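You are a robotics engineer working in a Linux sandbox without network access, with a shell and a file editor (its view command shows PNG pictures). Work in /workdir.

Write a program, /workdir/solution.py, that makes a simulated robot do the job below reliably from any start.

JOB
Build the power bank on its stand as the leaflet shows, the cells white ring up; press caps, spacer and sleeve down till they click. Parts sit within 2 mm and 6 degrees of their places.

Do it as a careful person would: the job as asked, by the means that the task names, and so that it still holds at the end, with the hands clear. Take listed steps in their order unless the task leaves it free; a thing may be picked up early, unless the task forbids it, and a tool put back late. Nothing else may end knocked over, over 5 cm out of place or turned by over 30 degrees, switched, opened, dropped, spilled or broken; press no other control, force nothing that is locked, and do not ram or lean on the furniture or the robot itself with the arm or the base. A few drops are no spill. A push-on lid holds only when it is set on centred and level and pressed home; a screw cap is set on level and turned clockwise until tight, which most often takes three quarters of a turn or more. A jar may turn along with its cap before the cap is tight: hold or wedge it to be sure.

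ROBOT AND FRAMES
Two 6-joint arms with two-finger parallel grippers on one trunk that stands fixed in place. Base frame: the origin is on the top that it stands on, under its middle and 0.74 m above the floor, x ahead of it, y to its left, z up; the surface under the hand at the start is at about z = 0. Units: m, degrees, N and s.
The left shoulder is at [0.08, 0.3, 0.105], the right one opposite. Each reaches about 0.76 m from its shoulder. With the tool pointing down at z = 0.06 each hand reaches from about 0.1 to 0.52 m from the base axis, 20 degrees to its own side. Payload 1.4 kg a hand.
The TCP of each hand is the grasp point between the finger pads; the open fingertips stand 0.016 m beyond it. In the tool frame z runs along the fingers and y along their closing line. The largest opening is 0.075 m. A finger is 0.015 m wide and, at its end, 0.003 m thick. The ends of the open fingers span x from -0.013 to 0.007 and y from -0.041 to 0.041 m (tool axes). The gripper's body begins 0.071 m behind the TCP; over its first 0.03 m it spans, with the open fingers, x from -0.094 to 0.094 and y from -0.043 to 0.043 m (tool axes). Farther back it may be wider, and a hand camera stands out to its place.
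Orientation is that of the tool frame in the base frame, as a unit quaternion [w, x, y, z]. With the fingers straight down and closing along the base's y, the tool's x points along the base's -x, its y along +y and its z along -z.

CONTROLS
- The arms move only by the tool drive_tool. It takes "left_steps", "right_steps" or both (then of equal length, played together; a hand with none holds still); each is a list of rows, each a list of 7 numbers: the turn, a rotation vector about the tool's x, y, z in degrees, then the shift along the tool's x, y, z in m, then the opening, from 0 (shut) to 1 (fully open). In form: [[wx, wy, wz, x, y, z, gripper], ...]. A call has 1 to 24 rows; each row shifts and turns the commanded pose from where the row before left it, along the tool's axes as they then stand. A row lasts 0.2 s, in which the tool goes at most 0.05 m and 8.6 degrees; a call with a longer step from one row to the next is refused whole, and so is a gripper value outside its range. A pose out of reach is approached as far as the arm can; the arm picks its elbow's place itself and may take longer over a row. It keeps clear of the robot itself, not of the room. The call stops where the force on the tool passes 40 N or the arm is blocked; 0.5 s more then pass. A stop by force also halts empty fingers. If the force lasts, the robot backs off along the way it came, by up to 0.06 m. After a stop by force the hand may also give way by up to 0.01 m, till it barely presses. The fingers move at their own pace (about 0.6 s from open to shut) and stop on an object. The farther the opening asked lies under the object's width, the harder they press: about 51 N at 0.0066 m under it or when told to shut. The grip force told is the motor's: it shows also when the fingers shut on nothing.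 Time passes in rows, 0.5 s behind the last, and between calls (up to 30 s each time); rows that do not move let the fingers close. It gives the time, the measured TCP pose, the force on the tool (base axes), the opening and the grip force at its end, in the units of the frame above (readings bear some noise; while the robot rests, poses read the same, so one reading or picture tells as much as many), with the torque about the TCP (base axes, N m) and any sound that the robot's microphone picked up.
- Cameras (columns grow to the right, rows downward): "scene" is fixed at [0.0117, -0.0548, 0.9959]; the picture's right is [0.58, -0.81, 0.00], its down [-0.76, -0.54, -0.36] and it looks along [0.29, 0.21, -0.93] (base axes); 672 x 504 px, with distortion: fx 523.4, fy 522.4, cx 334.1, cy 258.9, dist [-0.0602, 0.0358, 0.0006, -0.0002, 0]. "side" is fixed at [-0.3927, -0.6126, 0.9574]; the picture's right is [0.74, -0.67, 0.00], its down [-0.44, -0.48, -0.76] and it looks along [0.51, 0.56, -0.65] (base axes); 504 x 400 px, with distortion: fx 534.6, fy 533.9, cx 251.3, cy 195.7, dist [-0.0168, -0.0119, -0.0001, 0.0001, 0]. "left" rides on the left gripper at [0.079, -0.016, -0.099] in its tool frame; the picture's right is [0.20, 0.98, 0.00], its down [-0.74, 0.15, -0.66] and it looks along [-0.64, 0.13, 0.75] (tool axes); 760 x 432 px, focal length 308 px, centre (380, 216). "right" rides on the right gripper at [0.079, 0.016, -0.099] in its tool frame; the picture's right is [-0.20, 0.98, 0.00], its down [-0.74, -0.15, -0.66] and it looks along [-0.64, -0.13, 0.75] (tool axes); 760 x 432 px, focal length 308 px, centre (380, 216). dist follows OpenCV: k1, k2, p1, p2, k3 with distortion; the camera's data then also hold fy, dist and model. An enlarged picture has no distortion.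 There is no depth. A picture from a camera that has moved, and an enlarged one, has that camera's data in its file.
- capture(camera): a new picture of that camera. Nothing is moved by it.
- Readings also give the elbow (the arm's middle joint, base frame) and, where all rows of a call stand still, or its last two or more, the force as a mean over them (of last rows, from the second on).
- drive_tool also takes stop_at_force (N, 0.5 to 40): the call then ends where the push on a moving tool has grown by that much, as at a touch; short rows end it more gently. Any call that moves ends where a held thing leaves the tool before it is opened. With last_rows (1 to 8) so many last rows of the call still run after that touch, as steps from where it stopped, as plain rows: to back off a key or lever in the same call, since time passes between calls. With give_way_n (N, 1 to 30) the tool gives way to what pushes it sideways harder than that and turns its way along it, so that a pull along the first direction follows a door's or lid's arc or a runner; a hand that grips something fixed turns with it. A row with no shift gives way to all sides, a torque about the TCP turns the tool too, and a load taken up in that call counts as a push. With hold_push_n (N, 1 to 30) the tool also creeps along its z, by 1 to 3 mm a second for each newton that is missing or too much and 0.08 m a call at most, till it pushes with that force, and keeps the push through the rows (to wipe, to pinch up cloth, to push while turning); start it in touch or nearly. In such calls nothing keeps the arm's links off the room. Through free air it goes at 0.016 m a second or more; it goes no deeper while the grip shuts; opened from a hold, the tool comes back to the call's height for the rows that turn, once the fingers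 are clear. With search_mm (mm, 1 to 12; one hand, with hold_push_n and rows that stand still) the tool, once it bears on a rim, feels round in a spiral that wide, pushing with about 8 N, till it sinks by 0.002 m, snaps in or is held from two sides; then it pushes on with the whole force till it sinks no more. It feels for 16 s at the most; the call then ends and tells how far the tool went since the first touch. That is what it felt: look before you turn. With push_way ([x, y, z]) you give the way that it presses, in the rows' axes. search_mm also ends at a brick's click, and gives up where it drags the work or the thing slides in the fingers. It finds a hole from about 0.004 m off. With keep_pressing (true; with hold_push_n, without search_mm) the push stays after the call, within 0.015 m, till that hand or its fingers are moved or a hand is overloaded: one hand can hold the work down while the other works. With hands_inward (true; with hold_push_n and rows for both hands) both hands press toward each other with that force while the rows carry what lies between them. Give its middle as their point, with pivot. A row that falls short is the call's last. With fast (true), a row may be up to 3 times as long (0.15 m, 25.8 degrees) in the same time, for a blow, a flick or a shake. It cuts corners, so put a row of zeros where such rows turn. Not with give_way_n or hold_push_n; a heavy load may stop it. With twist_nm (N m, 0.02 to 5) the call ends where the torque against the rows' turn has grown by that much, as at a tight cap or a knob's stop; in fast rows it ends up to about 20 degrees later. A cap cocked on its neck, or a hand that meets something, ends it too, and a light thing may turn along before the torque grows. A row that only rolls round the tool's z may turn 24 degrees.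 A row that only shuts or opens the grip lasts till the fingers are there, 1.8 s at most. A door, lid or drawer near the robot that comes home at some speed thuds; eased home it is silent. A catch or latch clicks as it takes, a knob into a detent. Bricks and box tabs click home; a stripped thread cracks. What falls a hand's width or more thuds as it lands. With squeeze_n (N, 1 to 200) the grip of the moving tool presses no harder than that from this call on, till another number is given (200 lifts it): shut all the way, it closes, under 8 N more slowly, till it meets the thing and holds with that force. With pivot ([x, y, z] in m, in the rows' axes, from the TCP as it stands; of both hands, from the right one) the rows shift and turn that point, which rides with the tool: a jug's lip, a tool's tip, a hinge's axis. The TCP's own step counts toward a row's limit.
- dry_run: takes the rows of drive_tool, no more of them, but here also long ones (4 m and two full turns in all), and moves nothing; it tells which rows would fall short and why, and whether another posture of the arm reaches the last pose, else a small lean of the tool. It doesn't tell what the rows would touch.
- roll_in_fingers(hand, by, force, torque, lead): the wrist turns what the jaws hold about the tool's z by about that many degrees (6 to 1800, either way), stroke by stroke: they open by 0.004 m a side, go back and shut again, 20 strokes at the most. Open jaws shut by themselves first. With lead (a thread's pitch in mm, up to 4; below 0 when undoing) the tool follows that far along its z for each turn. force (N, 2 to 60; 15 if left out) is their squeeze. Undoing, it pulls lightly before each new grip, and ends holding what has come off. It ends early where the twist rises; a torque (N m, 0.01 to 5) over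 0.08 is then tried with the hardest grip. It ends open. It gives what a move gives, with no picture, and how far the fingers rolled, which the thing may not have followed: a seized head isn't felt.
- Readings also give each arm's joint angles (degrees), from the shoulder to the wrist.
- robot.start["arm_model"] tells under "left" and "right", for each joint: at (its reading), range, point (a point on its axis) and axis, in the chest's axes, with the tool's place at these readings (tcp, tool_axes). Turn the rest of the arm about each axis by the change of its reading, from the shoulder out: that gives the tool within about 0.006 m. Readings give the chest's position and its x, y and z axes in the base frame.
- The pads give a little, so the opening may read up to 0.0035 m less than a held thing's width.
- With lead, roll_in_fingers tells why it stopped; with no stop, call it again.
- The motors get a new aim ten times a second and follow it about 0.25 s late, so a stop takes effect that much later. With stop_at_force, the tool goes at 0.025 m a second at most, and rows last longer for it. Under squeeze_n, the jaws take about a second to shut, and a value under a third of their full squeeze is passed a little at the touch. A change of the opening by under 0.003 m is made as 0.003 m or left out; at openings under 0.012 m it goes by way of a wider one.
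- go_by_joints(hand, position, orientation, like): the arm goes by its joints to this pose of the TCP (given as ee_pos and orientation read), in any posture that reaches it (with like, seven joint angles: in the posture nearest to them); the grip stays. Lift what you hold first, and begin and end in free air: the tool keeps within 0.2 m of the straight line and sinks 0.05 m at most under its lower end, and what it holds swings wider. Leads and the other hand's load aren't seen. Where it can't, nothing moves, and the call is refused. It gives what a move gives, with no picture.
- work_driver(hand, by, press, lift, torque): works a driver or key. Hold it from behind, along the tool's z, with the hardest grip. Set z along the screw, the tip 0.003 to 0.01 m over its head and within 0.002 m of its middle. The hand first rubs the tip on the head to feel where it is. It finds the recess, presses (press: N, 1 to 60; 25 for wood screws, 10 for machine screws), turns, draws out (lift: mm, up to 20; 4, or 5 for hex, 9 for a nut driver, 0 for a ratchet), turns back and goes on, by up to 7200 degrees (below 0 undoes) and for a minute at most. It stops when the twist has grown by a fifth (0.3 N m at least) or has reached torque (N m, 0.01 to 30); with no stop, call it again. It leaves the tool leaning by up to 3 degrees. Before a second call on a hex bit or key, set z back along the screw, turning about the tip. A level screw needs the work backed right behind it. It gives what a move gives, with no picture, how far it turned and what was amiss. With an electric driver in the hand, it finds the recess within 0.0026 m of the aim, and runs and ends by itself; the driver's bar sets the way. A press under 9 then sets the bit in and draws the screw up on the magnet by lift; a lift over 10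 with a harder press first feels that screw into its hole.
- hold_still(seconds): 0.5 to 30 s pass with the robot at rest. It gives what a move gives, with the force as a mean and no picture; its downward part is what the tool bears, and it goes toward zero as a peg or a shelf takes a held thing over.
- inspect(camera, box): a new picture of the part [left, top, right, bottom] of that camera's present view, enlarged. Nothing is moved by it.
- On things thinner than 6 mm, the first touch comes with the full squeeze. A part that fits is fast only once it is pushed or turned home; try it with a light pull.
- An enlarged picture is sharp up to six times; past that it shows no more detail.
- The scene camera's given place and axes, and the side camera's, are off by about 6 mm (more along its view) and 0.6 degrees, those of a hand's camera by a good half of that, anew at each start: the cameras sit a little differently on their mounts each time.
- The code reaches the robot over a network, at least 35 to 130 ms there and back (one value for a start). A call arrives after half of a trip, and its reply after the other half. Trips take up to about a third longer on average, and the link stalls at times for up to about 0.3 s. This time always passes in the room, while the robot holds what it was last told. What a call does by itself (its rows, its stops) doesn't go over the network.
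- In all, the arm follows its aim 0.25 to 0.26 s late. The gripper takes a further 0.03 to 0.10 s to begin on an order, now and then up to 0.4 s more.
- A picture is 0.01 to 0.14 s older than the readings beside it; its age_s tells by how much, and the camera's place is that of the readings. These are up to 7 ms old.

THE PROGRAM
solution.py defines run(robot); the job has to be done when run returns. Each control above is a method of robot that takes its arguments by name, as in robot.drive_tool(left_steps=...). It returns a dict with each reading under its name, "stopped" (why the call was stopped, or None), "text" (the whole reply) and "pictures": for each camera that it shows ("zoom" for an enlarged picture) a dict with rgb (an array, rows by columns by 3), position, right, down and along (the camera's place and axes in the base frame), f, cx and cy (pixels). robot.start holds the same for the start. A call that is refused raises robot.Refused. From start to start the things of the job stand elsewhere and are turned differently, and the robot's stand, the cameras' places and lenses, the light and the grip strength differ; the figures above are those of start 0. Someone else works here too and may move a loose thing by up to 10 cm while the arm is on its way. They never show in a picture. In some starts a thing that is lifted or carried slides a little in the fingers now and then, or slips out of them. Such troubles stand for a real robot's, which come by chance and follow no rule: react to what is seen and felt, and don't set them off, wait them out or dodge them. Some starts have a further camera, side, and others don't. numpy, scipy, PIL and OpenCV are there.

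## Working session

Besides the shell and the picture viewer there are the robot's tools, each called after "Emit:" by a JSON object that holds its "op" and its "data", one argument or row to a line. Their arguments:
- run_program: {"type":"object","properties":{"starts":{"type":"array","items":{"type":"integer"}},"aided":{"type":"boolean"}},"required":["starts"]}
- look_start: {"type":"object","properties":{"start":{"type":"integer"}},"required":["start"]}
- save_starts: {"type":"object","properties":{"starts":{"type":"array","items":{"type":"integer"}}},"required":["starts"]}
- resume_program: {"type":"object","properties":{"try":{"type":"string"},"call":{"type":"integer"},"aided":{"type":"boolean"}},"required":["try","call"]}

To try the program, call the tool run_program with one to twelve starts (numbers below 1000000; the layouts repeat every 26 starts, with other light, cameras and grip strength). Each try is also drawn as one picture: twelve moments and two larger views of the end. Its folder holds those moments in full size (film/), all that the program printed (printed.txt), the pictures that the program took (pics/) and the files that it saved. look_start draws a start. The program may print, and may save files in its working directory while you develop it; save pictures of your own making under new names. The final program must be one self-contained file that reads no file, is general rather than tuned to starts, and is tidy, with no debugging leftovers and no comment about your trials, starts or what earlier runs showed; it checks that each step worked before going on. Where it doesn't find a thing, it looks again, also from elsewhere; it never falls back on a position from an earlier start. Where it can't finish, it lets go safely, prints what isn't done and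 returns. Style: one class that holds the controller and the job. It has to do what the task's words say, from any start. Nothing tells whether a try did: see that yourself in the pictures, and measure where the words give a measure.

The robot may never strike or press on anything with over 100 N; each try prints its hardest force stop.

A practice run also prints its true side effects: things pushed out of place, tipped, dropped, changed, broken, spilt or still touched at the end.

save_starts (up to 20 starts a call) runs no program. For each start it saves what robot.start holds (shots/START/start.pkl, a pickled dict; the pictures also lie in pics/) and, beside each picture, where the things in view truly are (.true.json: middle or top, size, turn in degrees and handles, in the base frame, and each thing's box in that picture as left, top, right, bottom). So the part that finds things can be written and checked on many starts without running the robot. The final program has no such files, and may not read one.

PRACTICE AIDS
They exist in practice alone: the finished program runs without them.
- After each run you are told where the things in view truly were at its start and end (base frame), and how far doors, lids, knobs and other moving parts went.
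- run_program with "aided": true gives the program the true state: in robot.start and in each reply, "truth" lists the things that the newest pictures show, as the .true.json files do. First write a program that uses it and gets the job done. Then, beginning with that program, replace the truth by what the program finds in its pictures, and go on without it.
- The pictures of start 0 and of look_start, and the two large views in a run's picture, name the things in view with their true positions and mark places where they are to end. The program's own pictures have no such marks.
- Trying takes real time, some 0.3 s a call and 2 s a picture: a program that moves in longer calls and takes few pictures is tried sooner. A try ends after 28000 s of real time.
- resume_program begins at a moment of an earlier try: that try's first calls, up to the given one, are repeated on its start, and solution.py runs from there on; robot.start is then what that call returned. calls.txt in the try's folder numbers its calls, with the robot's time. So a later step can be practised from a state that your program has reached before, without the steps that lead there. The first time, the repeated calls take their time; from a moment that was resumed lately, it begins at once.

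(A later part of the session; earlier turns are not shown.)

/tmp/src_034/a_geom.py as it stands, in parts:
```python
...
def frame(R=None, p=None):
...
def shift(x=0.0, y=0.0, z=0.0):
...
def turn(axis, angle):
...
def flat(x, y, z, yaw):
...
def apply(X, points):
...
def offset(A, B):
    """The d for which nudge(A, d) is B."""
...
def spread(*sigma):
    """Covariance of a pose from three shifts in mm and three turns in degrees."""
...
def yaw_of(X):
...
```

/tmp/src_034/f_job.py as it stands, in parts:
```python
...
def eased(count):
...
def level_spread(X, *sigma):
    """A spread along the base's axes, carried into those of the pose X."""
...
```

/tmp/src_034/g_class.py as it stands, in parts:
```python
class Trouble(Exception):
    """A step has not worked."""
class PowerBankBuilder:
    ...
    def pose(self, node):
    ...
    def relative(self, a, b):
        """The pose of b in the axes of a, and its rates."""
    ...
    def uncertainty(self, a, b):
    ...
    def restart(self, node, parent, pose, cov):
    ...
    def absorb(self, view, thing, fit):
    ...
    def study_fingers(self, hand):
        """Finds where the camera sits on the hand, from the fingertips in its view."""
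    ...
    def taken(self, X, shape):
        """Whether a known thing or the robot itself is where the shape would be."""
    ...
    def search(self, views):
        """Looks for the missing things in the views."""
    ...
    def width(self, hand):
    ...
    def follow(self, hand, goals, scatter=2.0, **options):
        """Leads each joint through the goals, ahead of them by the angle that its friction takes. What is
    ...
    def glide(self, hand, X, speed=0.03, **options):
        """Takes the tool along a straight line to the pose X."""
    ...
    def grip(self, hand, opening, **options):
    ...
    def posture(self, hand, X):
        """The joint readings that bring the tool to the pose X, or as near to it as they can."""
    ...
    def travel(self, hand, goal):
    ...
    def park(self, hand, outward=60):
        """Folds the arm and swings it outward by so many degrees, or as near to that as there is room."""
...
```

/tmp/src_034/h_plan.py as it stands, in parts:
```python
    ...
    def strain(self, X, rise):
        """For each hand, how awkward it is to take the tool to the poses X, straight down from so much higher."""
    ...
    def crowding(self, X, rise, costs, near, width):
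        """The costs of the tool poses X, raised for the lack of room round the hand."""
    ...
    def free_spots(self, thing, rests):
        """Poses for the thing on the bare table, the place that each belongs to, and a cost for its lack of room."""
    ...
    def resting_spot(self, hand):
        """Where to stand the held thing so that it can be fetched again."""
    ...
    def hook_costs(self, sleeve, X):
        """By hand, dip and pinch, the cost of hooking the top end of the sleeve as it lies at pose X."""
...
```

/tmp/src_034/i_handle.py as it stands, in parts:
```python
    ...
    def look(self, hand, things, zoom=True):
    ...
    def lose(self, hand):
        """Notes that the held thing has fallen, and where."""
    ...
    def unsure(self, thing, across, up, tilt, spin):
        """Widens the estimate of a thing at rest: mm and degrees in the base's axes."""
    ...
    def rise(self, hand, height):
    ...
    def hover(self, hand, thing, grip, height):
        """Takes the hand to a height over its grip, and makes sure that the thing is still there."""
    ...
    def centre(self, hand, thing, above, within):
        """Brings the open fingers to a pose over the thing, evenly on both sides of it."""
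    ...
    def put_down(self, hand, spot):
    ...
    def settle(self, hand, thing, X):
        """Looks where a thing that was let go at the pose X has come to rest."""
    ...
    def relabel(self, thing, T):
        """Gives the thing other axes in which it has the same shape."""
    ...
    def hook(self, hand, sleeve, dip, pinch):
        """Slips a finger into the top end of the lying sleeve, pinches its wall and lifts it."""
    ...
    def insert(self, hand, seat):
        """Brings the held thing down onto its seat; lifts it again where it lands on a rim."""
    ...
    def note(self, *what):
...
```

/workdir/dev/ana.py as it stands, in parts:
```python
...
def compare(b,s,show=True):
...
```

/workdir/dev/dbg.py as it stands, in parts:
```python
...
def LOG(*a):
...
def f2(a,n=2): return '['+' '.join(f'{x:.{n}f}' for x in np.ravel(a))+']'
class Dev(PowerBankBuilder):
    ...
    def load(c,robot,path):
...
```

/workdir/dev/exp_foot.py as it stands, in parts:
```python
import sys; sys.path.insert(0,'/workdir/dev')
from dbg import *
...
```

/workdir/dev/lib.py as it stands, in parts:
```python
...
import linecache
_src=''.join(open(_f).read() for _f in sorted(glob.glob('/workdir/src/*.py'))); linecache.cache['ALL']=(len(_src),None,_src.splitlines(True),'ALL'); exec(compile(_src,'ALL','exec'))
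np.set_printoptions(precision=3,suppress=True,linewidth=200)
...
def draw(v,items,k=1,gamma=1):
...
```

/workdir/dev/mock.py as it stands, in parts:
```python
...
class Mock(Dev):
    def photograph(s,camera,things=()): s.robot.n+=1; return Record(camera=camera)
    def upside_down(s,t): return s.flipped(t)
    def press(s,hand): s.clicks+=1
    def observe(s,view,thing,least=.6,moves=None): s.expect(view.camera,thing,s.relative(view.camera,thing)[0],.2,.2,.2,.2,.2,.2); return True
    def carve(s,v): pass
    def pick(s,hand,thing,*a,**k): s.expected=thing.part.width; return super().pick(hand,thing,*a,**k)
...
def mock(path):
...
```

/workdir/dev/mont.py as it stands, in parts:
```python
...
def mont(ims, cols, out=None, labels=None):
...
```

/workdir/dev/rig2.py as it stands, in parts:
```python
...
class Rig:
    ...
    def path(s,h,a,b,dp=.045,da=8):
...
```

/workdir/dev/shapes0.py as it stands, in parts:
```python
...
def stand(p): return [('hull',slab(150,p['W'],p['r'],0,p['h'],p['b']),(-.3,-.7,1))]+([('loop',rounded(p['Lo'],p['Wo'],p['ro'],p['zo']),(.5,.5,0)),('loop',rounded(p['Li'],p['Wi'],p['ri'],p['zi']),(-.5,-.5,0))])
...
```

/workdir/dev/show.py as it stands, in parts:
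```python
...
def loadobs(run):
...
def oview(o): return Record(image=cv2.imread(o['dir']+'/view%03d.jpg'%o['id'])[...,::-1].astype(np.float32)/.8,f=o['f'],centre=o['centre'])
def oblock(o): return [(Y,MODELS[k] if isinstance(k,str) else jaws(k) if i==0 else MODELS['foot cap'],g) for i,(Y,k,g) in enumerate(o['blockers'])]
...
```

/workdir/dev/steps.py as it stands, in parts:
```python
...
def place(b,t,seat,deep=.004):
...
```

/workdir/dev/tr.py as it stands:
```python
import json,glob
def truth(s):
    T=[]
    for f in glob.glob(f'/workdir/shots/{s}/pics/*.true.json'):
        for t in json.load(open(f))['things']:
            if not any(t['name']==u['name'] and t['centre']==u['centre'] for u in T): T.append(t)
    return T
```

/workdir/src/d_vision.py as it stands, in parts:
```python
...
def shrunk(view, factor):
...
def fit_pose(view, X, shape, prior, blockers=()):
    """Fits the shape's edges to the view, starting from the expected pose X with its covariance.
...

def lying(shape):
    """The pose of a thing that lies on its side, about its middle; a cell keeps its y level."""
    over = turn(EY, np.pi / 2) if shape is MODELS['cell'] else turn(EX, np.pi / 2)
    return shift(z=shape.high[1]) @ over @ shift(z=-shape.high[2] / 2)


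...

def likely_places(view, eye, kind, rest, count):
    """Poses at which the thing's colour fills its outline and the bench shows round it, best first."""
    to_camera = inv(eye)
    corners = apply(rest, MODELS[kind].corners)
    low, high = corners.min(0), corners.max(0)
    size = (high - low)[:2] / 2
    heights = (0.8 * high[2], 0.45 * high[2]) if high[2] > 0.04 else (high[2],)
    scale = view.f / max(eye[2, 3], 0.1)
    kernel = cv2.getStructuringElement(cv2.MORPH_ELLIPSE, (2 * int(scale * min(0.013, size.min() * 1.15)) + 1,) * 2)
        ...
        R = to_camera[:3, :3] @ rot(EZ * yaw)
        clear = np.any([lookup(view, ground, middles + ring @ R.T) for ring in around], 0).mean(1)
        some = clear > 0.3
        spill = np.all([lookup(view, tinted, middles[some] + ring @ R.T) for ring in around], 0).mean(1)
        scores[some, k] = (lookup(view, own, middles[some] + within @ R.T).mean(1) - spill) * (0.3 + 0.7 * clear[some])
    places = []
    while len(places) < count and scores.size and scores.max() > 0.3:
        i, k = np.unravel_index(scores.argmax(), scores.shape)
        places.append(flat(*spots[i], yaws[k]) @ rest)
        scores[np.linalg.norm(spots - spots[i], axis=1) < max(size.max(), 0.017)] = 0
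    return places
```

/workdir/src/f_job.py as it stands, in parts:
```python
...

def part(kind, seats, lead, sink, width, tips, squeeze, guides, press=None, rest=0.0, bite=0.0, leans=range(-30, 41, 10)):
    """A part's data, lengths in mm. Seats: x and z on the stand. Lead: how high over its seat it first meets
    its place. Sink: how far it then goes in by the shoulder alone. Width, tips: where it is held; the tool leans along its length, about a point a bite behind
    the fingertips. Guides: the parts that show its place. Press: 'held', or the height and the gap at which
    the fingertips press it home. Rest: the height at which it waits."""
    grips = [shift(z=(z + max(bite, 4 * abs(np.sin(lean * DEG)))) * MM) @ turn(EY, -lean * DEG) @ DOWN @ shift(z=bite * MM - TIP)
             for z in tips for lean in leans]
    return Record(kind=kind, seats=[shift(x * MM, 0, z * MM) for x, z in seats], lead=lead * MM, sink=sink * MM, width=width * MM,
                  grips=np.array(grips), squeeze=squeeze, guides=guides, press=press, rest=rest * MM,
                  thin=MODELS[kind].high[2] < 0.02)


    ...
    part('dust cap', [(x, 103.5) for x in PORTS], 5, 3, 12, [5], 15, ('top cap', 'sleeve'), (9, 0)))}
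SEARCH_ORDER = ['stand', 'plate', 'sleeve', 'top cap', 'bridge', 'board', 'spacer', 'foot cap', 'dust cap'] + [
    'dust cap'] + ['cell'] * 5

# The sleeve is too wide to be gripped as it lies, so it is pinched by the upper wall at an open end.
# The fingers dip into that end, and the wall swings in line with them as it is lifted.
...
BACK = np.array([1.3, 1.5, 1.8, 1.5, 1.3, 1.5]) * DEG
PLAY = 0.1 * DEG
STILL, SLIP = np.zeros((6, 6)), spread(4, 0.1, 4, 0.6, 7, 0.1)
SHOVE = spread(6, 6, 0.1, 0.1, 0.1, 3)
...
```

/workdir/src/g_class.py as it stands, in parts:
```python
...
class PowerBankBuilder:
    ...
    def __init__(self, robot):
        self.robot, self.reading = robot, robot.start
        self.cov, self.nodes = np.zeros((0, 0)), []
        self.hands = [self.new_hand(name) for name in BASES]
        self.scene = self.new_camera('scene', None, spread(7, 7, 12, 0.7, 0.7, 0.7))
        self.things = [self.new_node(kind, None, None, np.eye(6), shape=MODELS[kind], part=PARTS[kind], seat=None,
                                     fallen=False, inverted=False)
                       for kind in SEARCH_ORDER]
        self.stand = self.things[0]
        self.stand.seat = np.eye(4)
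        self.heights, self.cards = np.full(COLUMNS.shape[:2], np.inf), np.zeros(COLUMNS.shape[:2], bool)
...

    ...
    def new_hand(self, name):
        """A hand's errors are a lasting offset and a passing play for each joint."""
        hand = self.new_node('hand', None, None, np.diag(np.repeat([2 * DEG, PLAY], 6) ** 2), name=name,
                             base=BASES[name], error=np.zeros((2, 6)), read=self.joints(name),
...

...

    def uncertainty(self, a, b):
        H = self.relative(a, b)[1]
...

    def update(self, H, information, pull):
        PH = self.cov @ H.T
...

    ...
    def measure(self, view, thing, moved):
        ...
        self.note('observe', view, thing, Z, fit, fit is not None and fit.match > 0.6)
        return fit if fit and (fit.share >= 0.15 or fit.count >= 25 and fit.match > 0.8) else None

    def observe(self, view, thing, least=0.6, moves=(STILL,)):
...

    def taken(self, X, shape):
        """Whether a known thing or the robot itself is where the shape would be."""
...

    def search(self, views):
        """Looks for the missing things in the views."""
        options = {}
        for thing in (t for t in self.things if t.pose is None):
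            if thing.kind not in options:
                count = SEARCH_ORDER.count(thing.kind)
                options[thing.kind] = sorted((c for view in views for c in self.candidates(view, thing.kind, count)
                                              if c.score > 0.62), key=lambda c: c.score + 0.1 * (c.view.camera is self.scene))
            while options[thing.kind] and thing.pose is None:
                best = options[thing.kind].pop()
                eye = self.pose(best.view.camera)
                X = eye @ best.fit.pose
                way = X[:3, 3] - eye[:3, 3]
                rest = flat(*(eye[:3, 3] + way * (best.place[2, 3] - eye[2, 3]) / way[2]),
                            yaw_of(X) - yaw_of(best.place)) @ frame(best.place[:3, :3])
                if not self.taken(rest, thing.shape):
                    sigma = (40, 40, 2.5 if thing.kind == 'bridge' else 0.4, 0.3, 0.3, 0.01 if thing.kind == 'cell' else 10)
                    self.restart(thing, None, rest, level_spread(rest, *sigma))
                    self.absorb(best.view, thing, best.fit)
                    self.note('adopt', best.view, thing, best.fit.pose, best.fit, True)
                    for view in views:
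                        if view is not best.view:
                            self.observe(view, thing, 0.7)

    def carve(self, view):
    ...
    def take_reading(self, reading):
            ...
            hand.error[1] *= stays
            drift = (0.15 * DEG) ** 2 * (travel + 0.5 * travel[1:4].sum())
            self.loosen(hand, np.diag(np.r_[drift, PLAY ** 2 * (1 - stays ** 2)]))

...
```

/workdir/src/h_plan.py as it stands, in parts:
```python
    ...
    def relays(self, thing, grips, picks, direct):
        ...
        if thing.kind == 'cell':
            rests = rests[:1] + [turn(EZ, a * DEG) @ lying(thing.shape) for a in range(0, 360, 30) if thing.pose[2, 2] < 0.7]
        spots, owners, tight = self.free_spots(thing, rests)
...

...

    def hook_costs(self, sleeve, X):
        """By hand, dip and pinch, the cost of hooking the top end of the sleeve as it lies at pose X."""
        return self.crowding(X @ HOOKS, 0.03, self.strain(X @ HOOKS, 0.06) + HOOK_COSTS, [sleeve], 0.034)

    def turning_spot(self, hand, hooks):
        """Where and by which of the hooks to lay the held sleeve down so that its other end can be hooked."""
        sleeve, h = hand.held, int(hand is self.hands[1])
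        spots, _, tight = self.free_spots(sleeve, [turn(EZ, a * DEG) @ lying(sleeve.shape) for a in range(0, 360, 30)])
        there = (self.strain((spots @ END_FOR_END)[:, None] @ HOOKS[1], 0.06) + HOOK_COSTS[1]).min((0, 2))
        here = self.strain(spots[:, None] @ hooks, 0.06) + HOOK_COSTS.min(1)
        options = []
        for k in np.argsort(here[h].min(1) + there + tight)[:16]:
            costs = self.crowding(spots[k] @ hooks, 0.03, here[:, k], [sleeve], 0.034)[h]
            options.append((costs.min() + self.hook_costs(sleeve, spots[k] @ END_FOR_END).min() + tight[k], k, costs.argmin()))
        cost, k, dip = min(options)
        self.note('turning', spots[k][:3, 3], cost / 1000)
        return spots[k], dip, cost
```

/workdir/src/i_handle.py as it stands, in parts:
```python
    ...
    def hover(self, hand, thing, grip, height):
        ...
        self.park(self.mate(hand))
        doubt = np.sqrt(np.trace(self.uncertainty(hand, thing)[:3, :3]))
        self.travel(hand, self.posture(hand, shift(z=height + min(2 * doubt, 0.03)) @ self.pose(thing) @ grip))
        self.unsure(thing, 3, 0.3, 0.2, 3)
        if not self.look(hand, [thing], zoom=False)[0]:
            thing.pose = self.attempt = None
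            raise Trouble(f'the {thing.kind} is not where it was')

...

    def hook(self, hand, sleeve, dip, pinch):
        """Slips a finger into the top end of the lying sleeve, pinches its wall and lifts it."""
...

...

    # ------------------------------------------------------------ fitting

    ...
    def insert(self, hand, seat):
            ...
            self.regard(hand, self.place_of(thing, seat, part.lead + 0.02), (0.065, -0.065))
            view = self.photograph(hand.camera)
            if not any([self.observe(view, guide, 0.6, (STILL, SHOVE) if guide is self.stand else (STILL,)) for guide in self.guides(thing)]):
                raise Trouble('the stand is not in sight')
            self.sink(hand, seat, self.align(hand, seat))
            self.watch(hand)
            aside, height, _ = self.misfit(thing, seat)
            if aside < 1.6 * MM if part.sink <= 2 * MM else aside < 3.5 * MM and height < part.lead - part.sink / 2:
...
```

```bash
cd /workdir; export OMP_NUM_THREADS=1; cat >> dev/ed.py <<'E'
def sub(f,a,b):
    import glob
    f=glob.glob('/workdir/src/'+f+'*.py')[0]
    s=open(f).read(); assert s.count(a)==1,(f,a[:60],s.count(a)); open(f,'w').write(s.replace(a,b))
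def between(f,a,z,b):
    """replace from the start of a up to (not including) z"""
    import glob
    f=glob.glob('/workdir/src/'+f+'*.py')[0]
    s=open(f).read(); assert s.count(a)==1,(f,a[:60],s.count(a)); i=s.index(a); j=s.index(z,i+1) if z else len(s); open(f,'w').write(s[:i]+b+s[j:])
E
cat > /tmp/e.py <<'E'
import sys; sys.path.insert(0,'/workdir/dev')
from ed import *
between('d','def lying(shape):','def likely_places',"")
sub('d',"""    \"\"\"Poses at which the thing's colour fills its outline and the bench shows round it, best first.\"\"\"""","""    \"\"\"Places at which the resting thing's colour fills its outline and the bench shows round it, best first.\"\"\"""")
sub('d',"places.append(flat(*spots[i], yaws[k]) @ rest)","places.append(flat(*spots[i], yaws[k]))")
between('f','def part(','SEARCH_ORDER','''def resting(kind, axis, degrees):
    """The pose of a part that lies on the table, turned over about the axis, with its middle over the origin."""
    over = turn(axis, degrees * DEG)
    corners = apply(over, MODELS[kind].corners)
    return shift(*-(corners.min(0) + corners.max(0))[:2] / 2, -corners[:, 2].min()) @ over


def part(kind, seats, lead, sink, width, tips, squeeze, guides, press=None, waits=0.0, bite=0.0, leans=range(-30, 41, 10),
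         tumbles=()):
    """A part's data, lengths in mm. Seats: x and z on the stand. Lead: how high over its seat it first meets
    its place. Sink: how far it then goes in by the shoulder alone. Width, tips: where it is held; the tool
    leans along its length, about a point a bite behind the fingertips. Guides: the parts that show its place.
    Press: 'held', or the height and the gap at which the fingertips press it home. Waits: the height at which
    it is laid out. Tumbles: the turns after which it also lies still."""
    grips = [shift(z=(z + max(bite, 4 * abs(np.sin(lean * DEG)))) * MM) @ turn(EY, -lean * DEG) @ DOWN @ shift(z=bite * MM - TIP)
             for z in tips for lean in leans]
    return Record(kind=kind, seats=[shift(x * MM, 0, z * MM) for x, z in seats], lead=lead * MM, sink=sink * MM, width=width * MM,
                  grips=np.array(grips), squeeze=squeeze, guides=guides, press=press, waits=shift(z=waits * MM),
                  rests=[np.eye(4)] + [resting(kind, *tumble) for tumble in tumbles], thin=MODELS[kind].high[2] < 0.02)


PARTS = {p.kind: p for p in (
    part('stand', [], 0, 0, 80, [], 0, ()),
    part('foot cap', [(0, 14)], 4.5, 1.5, 29.4, [2.6], 20, ('stand',), (5, 0), waits=13),
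    part('plate', [(0, 19)], 7.5, 1, 21.4, [-0.6], 15, ('stand',), waits=13),
    part('spacer', [(0, 21)], 6, 4, 22, [10], 30, ('stand',), 'held'),
    part('cell', [(x, 22) for x in ROW], 21, 6, 18.4, [50], 25, ('spacer', 'stand', 'cell'), bite=6, leans=range(-100, 101, 10),
         tumbles=[(EY, 90)]),
    part('bridge', [(0, 79.5)], 7.5, 6, 25.4, [3.5], 25, ('spacer', 'stand', 'cell'), waits=2.5),
    part('board', [(0, 89.8)], 4.7, 2, 18.5, [-1], 15, ('bridge', 'stand'), waits=13),
    part('sleeve', [(0, 19)], 71, 6, 29.4, [60, 46, 32], 30, ('bridge', 'stand', 'board'), 'held', tumbles=[(EX, 90)]),
    part('top cap', [(0, 101.5)], 4, 2.5, 29.4, [3.5], 20, ('sleeve', 'stand'), (7, 14)),
    part('dust cap', [(x, 103.5) for x in PORTS], 5, 3, 12, [5], 15, ('top cap', 'sleeve'), (9, 0)))}
''')
between('f','# The sleeve is too wide','SIGNS =','''# The sleeve is too wide to be gripped as it lies. One finger dips into an open end, under the upper wall,
# and tips it up about its far edge till the wall is in line with the fingers and can be pinched.
ENDS = np.array([np.eye(4), shift(z=86 * MM) @ turn(EY, np.pi)])
RIM, FAR_EDGE, BITE = shift(0, 14.1 * MM, 86 * MM), shift(y=-14.7 * MM), 20 * MM
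DIPS = np.array([35, 45, 55]) * DEG
PINCHES = np.array([shift(x * MM, 0, -BITE) @ turn(EY, lean * DEG) @ DOWN @ flip @ shift(z=-TIP)
                    for x in (-18, 0, 18) for lean in range(-30, 31, 15) for flip in FLIPS])


def hooking(dip, share):
    """In the lying sleeve's axes: where a pinch is counted from, when that share of the tipping is done."""
    tipped = FAR_EDGE @ turn(EX, -share * dip) @ inv(FAR_EDGE)
    return tipped @ RIM @ turn(EX, (share - 1) * dip) @ shift(y=(1 - share) * BITE * np.tan(dip) / 2)


BEFORE, HOOKED, TIPPED = (np.array([hooking(dip, share) @ shift(z=back) @ PINCHES for dip in DIPS])
                          for share, back in ((0, BITE + 14 * MM), (0, 0), (1, 0)))
HOOK_COSTS = ((DIPS - 25 * DEG) / (11 * DEG))[:, None] ** 2 + (PINCHES[:, 0, 3] / 0.025) ** 2

''')
sub('g',"np.diag(np.repeat([2 * DEG, PLAY], 6) ** 2), name=name,","np.diag(np.r_[OFFSETS, np.full(6, PLAY)] ** 2), name=name,")
sub('f',"PLAY = 0.1 * DEG\n","OFFSETS = np.array([1.6, 0.8, 1.0, 3, 2, 3.5]) * DEG\nDRIFT = np.array([0.15, 0.35, 0.2, 0.2, 0.15, 0.15]) * DEG\nPLAY = 0.1 * DEG\n")
sub('g',"drift = (0.15 * DEG) ** 2 *","drift = DRIFT ** 2 *")
sub('g',"""seat=None,
                                     fallen=False, inverted=False)
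                       for""","""seat=None,
                                     fallen=False) for""")
sub('g',"""        return fit if fit and (fit.share >= 0.15 or fit.count >= 25 and fit.match > 0.8) else None
""","""        if fit and np.trace(prior[:3, :3]) > 0.016 ** 2:
            return fit if fit.share >= 0.55 and fit.match > 0.75 else None
        return fit if fit and (fit.share >= 0.15 or fit.count >= 25 and fit.match > 0.8) else None
""")
between('g','    def upside_down(','    def taken(','''    def read_label(self, view, sleeve):
        """Gives the sleeve the axes in which its label, a little nearer to the top end, fits best."""
        Z = self.relative(view.camera, sleeve)[0]
        fits = [fit_pose(view, Z @ end, sleeve.shape, spread(2, 2, 2, 1, 1, 1), view.fingers) for end in ENDS]
        self.note('label', [fit and round(fit.match, 2) for fit in fits])
        self.relabel(sleeve, ENDS[np.argmax([fit.match if fit else 0 for fit in fits])])

    def candidates(self, view, thing):
        """Fits of the thing at the places where its colour shows, each with a score."""
        eye, part, shape = self.pose(view.camera), thing.part, thing.shape
        coarse = view.coarse = getattr(view, 'coarse', None) or shrunk(view, view.f / 1050)
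        rests = part.rests if thing.fallen or thing.kind == 'sleeve' else [part.waits]
        found = []
        for rest in rests:
            upright = rest[2, 2] > 0.7
            spin = 0.01 if thing.kind == 'cell' and upright else 5
            sigma = (5, 5, 7, 0.7, 0.7, spin) if view.camera is self.scene else (6, 6, 10, 2.5, 2.5, spin)
            places = likely_places(coarse, eye, thing.kind, rest, SEARCH_ORDER.count(thing.kind) + 3)
            for X in (place @ flip @ rest for place in places for flip in FLIPS[:2 - upright]):
                fit = None if self.taken(X, shape) else fit_pose(view, inv(eye) @ X, shape, level_spread(X, *sigma), view.fingers)
                if fit:
                    found.append(Record(view=view, fit=fit, place=X, score=fit.match * min(1, fit.share / 0.7)))
        return found

''')
between('g','    def search(','    def carve(','''    def search(self, views):
        """Looks for the missing things in the views."""
        options, unseen = {}, []
        for thing in (t for t in self.things if t.pose is None):
            if thing.kind not in options:
                options[thing.kind] = sorted((c for view in views for c in self.candidates(view, thing) if c.score > 0.62),
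                                             key=lambda c: c.score + 0.1 * (c.view.camera is self.scene))
            while options[thing.kind] and thing.pose is None:
                best = options[thing.kind].pop()
                eye = self.pose(best.view.camera)
                X = eye @ best.fit.pose
                way = X[:3, 3] - eye[:3, 3]
                rest = flat(*(eye[:3, 3] + way * (best.place[2, 3] - eye[2, 3]) / way[2]),
                            yaw_of(X @ inv(best.place))) @ frame(best.place[:3, :3])
                if not self.taken(rest, thing.shape):
                    self.restart(thing, None, rest, STILL)
                    self.unsure(thing, 40, 2.5 if thing.kind == 'bridge' else 0.4, 0.3, 10)
                    self.absorb(best.view, thing, best.fit)
                    self.note('adopt', best.view, thing, best.fit.pose, best.fit, True)
                    unseen += [(view, thing) for view in views if view is not best.view and not self.observe(view, thing, 0.85)]
        for view, thing in unseen:
            self.observe(view, thing, 0.7)

''')
sub('g',"""        for view in views:
            self.carve(view)
""","""        for view in views:
            if self.doubt(view.camera, self.stand) < 0.008:
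                self.carve(view)
""")
sub('g',"""    def update(self""","""    def doubt(self, a, b):
        \"\"\"How far from its estimate b may well be, as seen from a.\"\"\"
        H = self.relative(a, b)[1][:3]
        return np.sqrt(np.trace(H @ self.cov @ H.T))

    def update(self""")
between('g','    def uncertainty(','    def doubt(','')
sub('i',"""        doubt = np.sqrt(np.trace(self.uncertainty(hand, thing)[:3, :3]))
        self.travel(hand, self.posture(hand, shift(z=height + min(2 * doubt, 0.03)) @ self.pose(thing) @ grip))
        self.unsure(thing, 3, 0.3, 0.2, 3)
        if not self.look(hand, [thing], zoom=False)[0]:
""","""        self.travel(hand, self.posture(hand, shift(z=height + min(2 * self.doubt(hand, thing), 0.03)) @ self.pose(thing) @ grip))
        if self.doubt(hand, hand.camera) > 0.003:
            self.study_fingers(hand)
        self.unsure(thing, 3, 0.3, 0.2, 3)
        if not self.look(hand, [thing], zoom=False)[0]:
""")
between('i','    def hook(','    # ------------------------------------------------------------ fitting','''    def hook(self, hand, sleeve, end, dip, pinch):
        """Tips up that end of the lying sleeve with one finger, and pinches its wall."""
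        hand.opening = BITE * np.tan(DIPS[dip]) + 0.012
        self.hover(hand, sleeve, end @ BEFORE[dip, pinch], 0.03)
        self.centre(hand, sleeve, lambda: self.pose(sleeve) @ end @ BEFORE[dip, pinch], 0.002)
        X = self.pose(sleeve) @ end
        self.glide(hand, X @ HOOKED[dip, pinch], 0.015)
        self.note('hooked', offset(X @ HOOKED[dip, pinch], self.pose(hand)))
        self.follow(hand, [self.posture(hand, X @ hooking(DIPS[dip], share) @ PINCHES[pinch]) for share in eased(16)], None)
        self.look(hand, [sleeve], False)
        self.grip(hand, 0, squeeze_n=sleeve.part.squeeze)
        self.note('width', sleeve, self.width(hand))
        self.restart(sleeve, hand, inv(end @ RIM @ PINCHES[pinch]), spread(2, 0.5, 3, 2, 3, 1))
        hand.held, sleeve.home = sleeve, None
        self.rise(hand, 0.02)
        if not self.observe(self.photograph(hand.camera), sleeve, 0.6, (STILL, SLIP)):
            self.grip(hand, hand.opening + 0.03)
            self.lose(hand)
            raise Trouble('the sleeve was not caught')

    def lay_down(self, hand, spot, end, dip, pinch):
        """Sets the far edge of the pinched sleeve on the table and lowers it about that edge."""
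        sleeve, X = hand.held, spot @ end
        self.travel(hand, self.posture(hand, shift(z=0.02) @ X @ TIPPED[dip, pinch]))
        self.glide(hand, shift(z=-0.002) @ X @ TIPPED[dip, pinch], 0.02, scatter=None)
        hand.held = None
        self.restart(sleeve, None, spot, STILL)
        self.grip(hand, BITE * np.tan(DIPS[dip]) + 0.012)
        self.follow(hand, [self.posture(hand, X @ hooking(DIPS[dip], share) @ PINCHES[pinch]) for share in 1 - eased(16)], None)
        self.glide(hand, X @ BEFORE[dip, pinch])
        self.rise(hand, 0.03)
        self.settle(hand, sleeve, spot)

    def stand_up(self, sleeve):
        """Sets the lying sleeve upright. Where its top end is hard to get at, it is first laid down the other way round."""
        for hand in self.hands:
            self.park(hand)
        self.read_label(self.photograph(self.scene, [sleeve]), sleeve)
        costs = np.array([self.hook_costs(sleeve, self.pose(sleeve) @ end) + extra for end, extra in zip(ENDS, (0, 12))])
        other_end, h, dip, pinch = np.unravel_index(costs.argmin(), costs.shape)
        self.note('HOOK', other_end, h, dip, pinch, costs.min() / 1000, costs[1 - other_end].min() / 1000)
        hand = self.hands[h]
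        self.hook(hand, sleeve, ENDS[other_end], dip, pinch)
        if other_end:
            spot, dip = self.turning_spot(hand, pinch)
            self.lay_down(hand, spot, ENDS[1], dip, pinch)
        else:
            self.put_down(hand, self.resting_spot(hand))

''')
sub('h',"[turn(EZ, a * DEG) @ lying(thing.shape) for a in range(0, 360, 30) if","[turn(EZ, a * DEG) @ thing.part.rests[1] for a in range(0, 360, 30) if")
between('h','    def hook_costs(',None,'''    def hook_costs(self, sleeve, X):
        """By hand, dip and pinch, the cost of hooking the top end of the sleeve as it lies at pose X."""
        costs = np.maximum(self.strain(X @ BEFORE, 0.03), self.strain(X @ TIPPED, 0.02)) + HOOK_COSTS
        for poses in (X @ BEFORE, X @ HOOKED):
            costs = self.crowding(poses, 0.02, costs, [sleeve], 0.034)
        return costs

    def turning_spot(self, hand, pinch):
        """Where and with which dip to lay down the sleeve, pinched at its foot, so that its top can be hooked."""
        sleeve, h = hand.held, int(hand is self.hands[1])
        spots, _, tight = self.free_spots(sleeve, [turn(EZ, a * DEG) @ sleeve.part.rests[1] for a in range(0, 360, 30)])
        here = self.strain(spots[:, None] @ ENDS[1] @ HOOKED[:, pinch], 0.06)[h] + HOOK_COSTS[:, pinch]
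        there = self.strain(spots[:, None] @ HOOKED[1], 0.06) + HOOK_COSTS[1]
        options = []
        for k in np.argsort(here.min(1) + there.min((0, 2)) + tight)[:16]:
            costs = self.hook_costs(sleeve, spots[k] @ ENDS[1])[h, :, pinch]
            options.append((costs.min() + self.hook_costs(sleeve, spots[k]).min() + tight[k], k, costs.argmin()))
        cost, k, dip = min(options)
        self.note('turning', spots[k][:3, 3], cost / 1000)
        return spots[k], dip

''')
E
python3 /tmp/e.py; cat > dev/resurvey.py <<'E'
from mock import *
from show import *
for run in sys.argv[1:]:
    d='/workdir/runs/'+run; b=Dev.load(None,sorted(glob.glob(d+'/state_search*.pkl'),key=os.path.getmtime)[0]); V=b.views
    if '--' not in run and int(run[:3])<35:
      # apply the new priors as a pseudo measurement / drift
      for h in b.hands:
        H=np.eye(len(b.cov))[h.slot][:6]; b.update(H,np.diag(np.maximum(1/OFFSETS**2-1/(2*DEG)**2,0)),np.zeros(6))
    t0=time.time(); LOG('==',run); b.search(V); print('%.0fs'%(time.time()-t0),end=' '); compare(b,int(run.split('start')[1]))
    print('    ',*[f2(h.error[0]/DEG,1) for h in b.hands],'doubt',f2([b.doubt(v.camera,b.stand)*1e3 for v in V],1) if b.stand.pose is not None else '')
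    if run[:3]=='034':
        M=[]
        with open(d+'/moves.pkl','rb') as f:
            while True:
                try: M.append(pickle.load(f))
                except EOFError: break
        o=[o for o in loadobs(d) if o['n']>39][0]; m=[m for m in M if m['n']<=o['n']][-1]; h=b.hands[m['hand']=='right']; h.read=m['r1']; t=b.found('sleeve')[0]
        Z=b.relative(h.camera,t)[0]; f=fit_pose(oview(o),Z,t.shape,spread(12,12,12,3,3,3),oblock(o)[:1]); print('     first look',f.match,f2(offset(Z,f.pose)/U,1))
E
python3 dev/resurvey.py 034_start17 034_start9 034_start4 034_start1 033_start3 033_start7 033_start10 033_start21
```

```text
15s 17 shift [-5 -7 -0] rot 2.0 rms 1.3 bad [] missing []
     [-2.4 -0.4 0.0 -1.3 1.3 -1.1] [-0.7 0.3 0.4 3.0 -1.7 -1.9] doubt [0.7 1.9 1.0 0.6 0.7 1.0]
     first look 0.8125 [-5.5 -0.1 4.1 0.4 0.1 -0.9]
16s 9 shift [-5 5 -0] rot -0.4 rms 4.7 bad [('bridge', 16, 1), ('foot cap', 4, 1)] missing []
     [0.7 -0.3 0.7 2.0 0.6 0.6] [0.3 -0.9 0.7 -0.4 1.2 4.2] doubt [0.7 1.1 1.1 0.6 0.7 1.1]
     first look 0.8850574712643678 [-0.0 5.4 0.7 0.4 -0.2 -0.2]
15s 4 shift [5 3 -0] rot -2.2 rms 0.7 bad [] missing []
     [2.7 0.2 -0.4 -0.1 -1.7 -6.0] [1.3 -1.2 0.3 -5.5 0.1 -3.4] doubt [0.6 1.5 1.2 0.6 0.8 1.2]
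     first look 0.8823529411764706 [1.9 4.1 -1.2 0.1 -0.3 0.4]
17s 1 shift [3 -2 -0] rot 0.3 rms 1.0 bad [] missing []
     [-0.2 -0.3 -0.1 -1.2 -2.6 3.6] [0.1 -0.3 -0.0 -0.3 -1.5 1.1] doubt [0.7 1.3 1.0 0.7 0.7 1.0]
     first look 0.9963235294117647 [-3.3 0.3 -2.2 -0.2 0.1 -0.6]
17s 3 shift [-6 -4 -0] rot 0.8 rms 1.0 bad [] missing []
     [-1.1 -0.3 0.1 0.3 0.2 -1.7] [-0.8 0.2 0.2 1.5 -0.8 1.0] doubt [0.7 0.9 1.0 0.6 0.7 1.0]
15s 7 shift [-5 5 -0] rot -1.0 rms 1.3 bad [] missing []
     [1.3 -0.3 0.5 1.8 -0.8 0.3] [1.1 -1.2 0.6 -1.1 0.2 4.8] doubt [0.7 2.0 1.1 0.7 0.8 1.1]
15s 10 shift [2 -0 -0] rot -0.3 rms 0.9 bad [] missing []
     [0.9 0.1 -0.4 0.3 -1.3 -3.0] [-0.6 -1.2 0.8 -1.4 2.8 -0.6] doubt [0.6 1.7 1.0 0.6 0.8 1.0]
16s 21 shift [-3 -3 -0] rot 1.5 rms 9.2 bad [('sleeve', 6, 0), ('top cap', 5, 1), ('bridge', 4, 1), ('dust cap', 4, 0), ('cell', 5, 0), ('cell', 4, 0), ('cell', 4, 0), ('cell', 32, 0)] missing []
     [-1.3 -0.4 0.2 -0.4 1.2 1.5] [-1.1 0.9 0.8 2.4 -0.7 -3.1] doubt [0.6 3.9 1.1 0.6 0.9 1.1]
```

```bash
cd /workdir; export OMP_NUM_THREADS=1; python3 dev/resurvey.py 033_start21 034_start9 >/dev/null; awk '/== 033/{f=1} /== 034/{f=0} f' /tmp/mock.log | grep -E "adopt|OK" | awk '$2=="adopt" || ($5=="f307")' | cut -c1-90; awk '/== 034/{f=1} f' /tmp/mock.log | grep bridge;  grep -E "PLAN cell" runs/033_start21/log.txt; python3 -c "
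import sys; sys.path.insert(0,'dev')
from tr import truth
print([t['centre'] for t in truth(21) if 'round cell' in t['name']])"
```

```text
0 adopt stand scene f1596 OK m0.96 s1.00 [0.0 0.0 0.0 0.0 0.0 0.0]
0 observe stand kept f307 OK m0.99 s0.50 [-11.1 10.7 1.7 0.4 -0.2 2.2]
0 observe stand kept f307 OK m0.95 s0.38 [-1.2 8.3 -0.5 1.3 -1.0 1.8]
0 observe stand kept f307 OK m0.77 s0.17 [-33.7 -19.0 28.1 -3.2 1.6 -2.7]
0 adopt plate scene f1596 OK m1.00 s1.00 [0.0 0.0 0.0 0.0 0.0 0.0]
0 observe plate kept f307 OK m1.00 s1.00 [-11.3 -5.7 -4.5 -0.5 1.0 2.2]
0 adopt sleeve kept f307 OK m0.96 s0.83 [0.0 0.0 0.0 0.0 0.0 0.0]
0 observe sleeve kept f307 OK m0.96 s0.37 [-7.7 -24.4 9.3 -3.3 0.5 -2.5]
0 observe sleeve kept f307 OK m0.89 s0.93 [-2.5 0.9 -0.7 0.4 0.1 -0.0]
0 observe sleeve kept f307 OK m0.90 s1.00 [14.0 -17.2 20.3 -1.7 -3.4 -1.9]
0 adopt top cap scene f1596 OK m1.00 s1.00 [0.0 0.0 0.0 0.0 0.0 0.0]
0 adopt bridge scene f1596 OK m1.00 s1.00 [0.0 0.0 0.0 0.0 0.0 0.0]
0 observe bridge kept f307 OK m0.92 s1.00 [0.7 0.1 -2.2 -0.0 0.1 0.0]
0 observe bridge kept f307 OK m0.90 s1.00 [-0.3 0.4 -1.9 -0.1 0.5 0.1]
0 adopt board scene f1596 OK m0.94 s1.00 [0.0 0.0 0.0 0.0 0.0 0.0]
0 adopt spacer scene f1596 OK m0.98 s1.00 [0.0 0.0 0.0 0.0 0.0 0.0]
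0 observe spacer kept f307 OK m0.99 s1.00 [-0.4 1.1 0.2 -0.1 -0.1 -0.3]
0 adopt foot cap scene f1596 OK m1.00 s1.00 [0.0 0.0 0.0 0.0 0.0 0.0]
0 adopt dust cap scene f1596 OK m1.00 s1.00 [0.0 0.0 0.0 0.0 0.0 0.0]
0 adopt dust cap scene f1596 OK m1.00 s1.00 [0.0 0.0 0.0 0.0 0.0 0.0]
0 adopt cell scene f1596 OK m0.98 s1.00 [0.0 0.0 0.0 0.0 0.0 0.0]
0 observe cell kept f307 OK m0.70 s0.37 [-2.5 -0.4 -1.9 -0.0 -0.5 0.2]
0 adopt cell scene f1596 OK m0.96 s1.00 [0.0 0.0 0.0 0.0 0.0 0.0]
0 observe cell kept f307 OK m0.92 s1.00 [-0.6 -0.2 2.1 -0.1 0.2 0.0]
0 observe cell kept f307 OK m0.93 s1.00 [-3.0 -0.7 -3.0 0.3 -0.7 0.3]
0 adopt cell scene f1596 OK m0.94 s1.00 [0.0 0.0 0.0 0.0 0.0 0.0]
0 observe cell kept f307 OK m0.74 s1.00 [0.2 -0.3 0.1 0.2 -0.2 0.0]
0 observe cell kept f307 OK m0.75 s1.00 [0.2 0.1 -0.0 -0.2 -0.3 -0.0]
0 adopt cell scene f1596 OK m0.91 s1.00 [0.0 0.0 0.0 0.0 0.0 0.0]
0 observe cell kept f307 OK m0.61 s0.41 [0.1 -0.3 0.2 0.1 -0.0 -0.0]
0 observe cell kept f307 OK m0.83 s0.32 [-0.2 0.3 0.1 -0.0 -0.0 0.0]
0 adopt cell kept f307 OK m0.96 s0.88 [0.0 0.0 0.0 0.0 0.0 0.0]
0 observe stand kept f307 OK m0.93 s0.50 [-0.0 0.5 0.3 -0.1 -0.0 0.1]
0 observe stand kept f307 OK m0.95 s0.39 [0.4 -0.1 -0.0 0.0 -0.1 0.2]
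0 observe stand kept f307 OK m0.74 s0.17 [0.1 0.2 -0.9 0.1 0.5 0.1]
0 observe plate kept f307 OK m0.66 s0.96 [-0.0 0.0 -0.7 -0.0 -0.1 -0.0]
0 observe spacer kept f307 OK m0.66 s0.81 [-0.2 -0.2 -1.1 0.1 -0.3 0.0]
0 observe cell kept f307 OK m0.67 s0.37 [-0.2 -0.1 -0.9 0.0 -0.1 0.1]
0 observe cell kept f307 OK m0.80 s1.00 [0.2 -0.2 0.0 0.1 -0.2 0.0]
0 observe cell kept f307 OK m0.75 s1.00 [0.2 0.0 -0.1 -0.1 -0.3 -0.0]
0 observe cell kept f307 OK m0.85 s0.35 [-0.3 0.4 0.1 -0.0 -0.1 0.1]
0 adopt bridge scene f1480 OK m0.65 s1.00 [0.0 0.0 0.0 0.0 0.0 0.0]
0 observe bridge kept f307 NO m0.12 s0.19 [-1.8 -0.7 -1.2 -0.1 -0.0 0.1]
0 observe bridge kept f307 OK m0.67 s0.69 [-10.8 -0.2 3.0 0.3 1.0 1.3]
0 observe bridge scene f1480 NO m0.02 s1.00 [-0.0 -0.0 -0.1 -0.0 0.0 -0.0]
0 observe bridge kept f307 NO m0.02 s0.20 [0.1 0.1 -0.9 -0.0 0.0 -0.1]
0 observe bridge kept f307 OK m0.66 s0.68 [0.0 0.2 -0.8 0.0 0.0 0.0]
0 observe bridge scene f1480 NO m0.02 s1.00 [-0.0 -0.0 -0.1 0.0 0.0 -0.1]
135 PLAN cell [368 296 0] left lean 0 z 66 cost 0.0 seat -42/-1
154 PLAN cell [45 71 0] left lean 0 z 66 cost 0.0 seat -21/-1
174 PLAN cell [418 177 0] left lean 0 z 66 cost 0.2 seat 0/-1
198 PLAN cell [85 -78 0] left lean 0 z 66 cost 1.7 seat 21/-1
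222 PLAN cell [478 -12 0] right lean 20 z 65 cost 18.4 spot [140 -20 0]
243 PLAN cell [139 -20 -0] left lean 0 z 66 cost 6.9 seat 42/-1
[[0.054, 0.069, 0.033], [0.1, -0.079, 0.033], [0.367, 0.304, 0.033], [0.489, 0.0, 0.033], [0.422, 0.188, 0.033]]
```

```bash
cd /workdir; export OMP_NUM_THREADS=1; cat > /tmp/m.py <<'E'
import sys; sys.path.insert(0,'/workdir/dev')
from mock import *
from show import *
ims=[]
for run,vs in (('033_start21',(1,4)),('034_start9',(1,4))):
    d='/workdir/runs/'+run; b=Dev.load(None,sorted(glob.glob(d+'/state_search*.pkl'),key=os.path.getmtime)[0]); V=b.views
    b.search(V)
    print([(t.kind,(b.pose(t)[:3,3]*1e3).round()) for t in b.found('cell','sleeve','stand','bridge')])
    for k in vs:
        v=V[k]; ims.append(draw(v,[(b.relative(v.camera,t)[0],t.shape) for t in b.found() if b.relative(v.camera,t)[0][2,3]>.05],1,.7))
mont(ims,2,'/workdir/v/a.png')
E
python3 /tmp/m.py
```

```text
[('stand', array([233., 281.,   0.])), ('sleeve', array([425.,  22.,   0.])), ('bridge', array([429., 293.,   0.])), ('cell', array([52., 68.,  0.])), ('cell', array([ 97., -80.,   0.])), ('cell', array([370., 303.,   0.])), ('cell', array([423., 186.,   0.])), ('cell', array([497.,  -9.,  -2.]))]
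[('stand', array([163., 131.,   0.])), ('sleeve', array([380.,  27.,  14.])), ('bridge', array([156., 394.,   3.])), ('cell', array([ 275., -106.,   -0.])), ('cell', array([266., 184.,   0.])), ('cell', array([440., -91.,  -0.])), ('cell', array([117., -40.,   0.])), ('cell', array([ 255., -181.,    0.]))]
```

View /workdir/v/a.png

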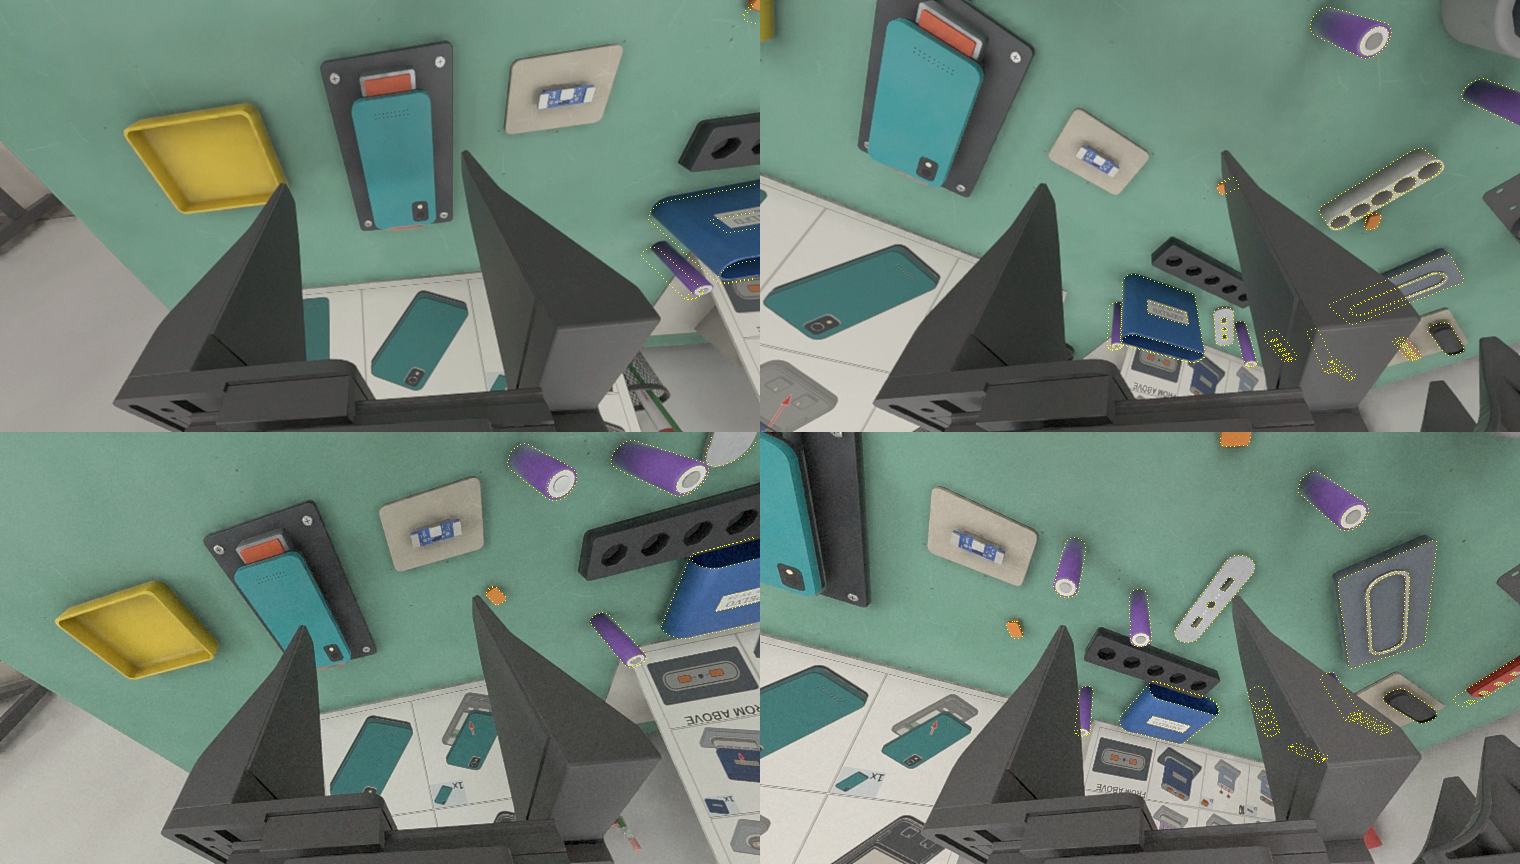

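```bash
cd /workdir; export OMP_NUM_THREADS=1; cat > /tmp/e.py <<'E'
import sys; sys.path.insert(0,'/workdir/dev')
from ed import *
sub('g',"return fit if fit.share >= 0.55 and fit.match > 0.75 else None","return fit if fit.match + min(fit.share, 0.75) / 2 > 1.13 else None")
sub('i',"""        if not self.look(hand, [thing], zoom=False)[0]:
            thing.pose = self.attempt = None
            raise Trouble(f'the {thing.kind} is not where it was')
""","""        view = self.photograph(hand.camera)
        if not self.observe(view, thing, 0.6, (STILL, level_spread(self.pose(thing), 8, 8, 5, 0.5, 0.5, 3))):
            thing.pose = self.attempt = None
            self.search([view])
            raise Trouble(f'the {thing.kind} is not where it was')
""")
E
python3 /tmp/e.py; python3 dev/resurvey.py 034_start17 033_start21; sed -i 's/    def upside_down(s,t): return s.flipped(t)/    def read_label(s,v,t): pass\n    def study_fingers(s,h): pass/' dev/mock.py; cat > /tmp/t2.py <<'E'
import sys; sys.path.insert(0,'/workdir/dev')
from mock import *
for st,fl in ((4,1),(1,0),(9,0),(17,1)):
    b=mock('/workdir/runs/034_start%s/state_survey.pkl'%st); t=b.found('sleeve')[0]; LOG('==',st)
    if fl: b.relabel(t,ENDS[1])
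    try:
        for k in range(3):
            if b.pose(t)[2,2]<.7: b.stand_up(t)
    except Trouble as e: print(e)
E
time python3 /tmp/t2.py; grep -vE "   mv|observe" /tmp/mock.log | cut -c1-100
```

```text
19s 17 shift [-5 -7 -0] rot 2.0 rms 1.3 bad [] missing []
     [-2.4 -0.4 0.0 -1.3 1.3 -1.1] [-0.7 0.3 0.4 3.0 -1.7 -1.9] doubt [0.7 1.9 1.0 0.6 0.7 1.0]
     first look 0.8125 [-5.5 -0.1 4.1 0.4 0.1 -0.9]
16s 21 shift [-1 -3 -0] rot 1.0 rms 4.3 bad [('cell', 15, 0)] missing []
     [-1.7 -0.4 0.0 -0.2 1.3 1.3] [-2.0 0.7 -0.0 3.3 0.3 -3.9] doubt [0.6 2.0 1.1 0.6 0.8 1.1]
== 4
0 route left 0.0 [-45 -8 12 60 -8 13 60 -8 13]
1 route right 0.0 [45 -9 14 -60 -8 13 -60 -8 13]
3 HOOK 0 0 2 1 17.29 546.66
3 route left 0.0 [60 -8 12 -30 1 41 -30 1 41]
8 hooked [0.56 0.53 0.32 -0.06 0.06 0.21]
11 width sleeve 0
13 route left 0.0 [-23 -4 10 112 -14 42 112 -14 42]
== 1
0 route left 0.0 [-45 -8 13 30 -8 13 30 -8 13]
1 route right 0.0 [45 -8 13 -60 -8 13 -60 -8 13]
3 HOOK 1 0 0 14 20.40 22.80
3 route left 0.0 [30 -8 13 -78 -4 51 -78 -4 51]
9 hooked [-0.39 -0.13 0.38 0.01 -0.06 0.01]
12 width sleeve 0
14 turning [119 137 15] 19.92
14 route left -4.8 [-80 -12 11 -89 -35 39 -89 -35 53]
23 route left 0.0 [-107 -50 59 30 -8 13 30 -8 13]
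26 HOOK 0 1 0 14 7.44 23.09
26 route right 0.0 [-60 -8 13 49 7 19 49 11 28]
32 hooked [-0.20 0.35 -0.04 -0.07 0.02 -0.01]
35 width sleeve 0
37 route right 0.0 [58 9 10 85 25 -13 85 25 -13]
== 9
0 route left 0.0 [-45 -8 12 30 -8 13 30 -8 13]
1 route right 0.0 [45 -8 12 -60 -8 13 -60 -8 13]
3 HOOK 1 1 1 5 26.66 534.08
3 route right 0.0 [-60 -8 13 64 29 -10 64 30 -4]
9 hooked [0.20 1.32 0.32 -0.14 0.04 -0.10]
12 width sleeve 0
14 turning [389 -223 15] 39.83
14 route right 0.0 [59 26 -32 20 26 -5 20 26 -5]
22 route right 0.0 [30 28 -4 -60 -8 13 -60 -8 13]
24 HOOK 1 1 1 15 19.53 25.11
24 route right 0.0 [-60 -8 13 35 26 1 35 26 1]
29 hooked [0.06 -0.40 -0.01 0.03 0.04 0.04]
32 width sleeve 0
34 turning [389 -223 15] 36.73
34 route right 0.0 [26 23 5 25 23 5 25 23 5]
41 route right 0.0 [35 26 3 -60 -8 13 -60 -8 13]
43 HOOK 1 1 1 15 19.53 25.11
43 route right 0.0 [-60 -8 13 35 26 1 35 26 1]
48 hooked [0.06 -0.40 -0.01 0.03 0.04 0.04]
51 width sleeve 0
53 turning [389 -223 15] 36.73
53 route right 0.0 [26 23 5 25 23 5 25 23 5]
== 17
0 route left 0.0 [-45 -8 13 0 -8 13 0 -8 13]
1 route right 0.0 [45 -8 12 -60 -8 13 -60 -8 13]
3 HOOK 0 1 1 3 18.88 545.43
3 route right 0.0 [-60 -8 13 56 18 10 56 20 15]
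9 hooked [-0.24 0.29 0.02 -0.00 0.00 -0.04]
12 width sleeve 0
14 route right 0.0 [49 25 -5 32 8 -5 31 15 9]
real	0m9.004s
user	0m8.306s
sys	0m0.513s
```

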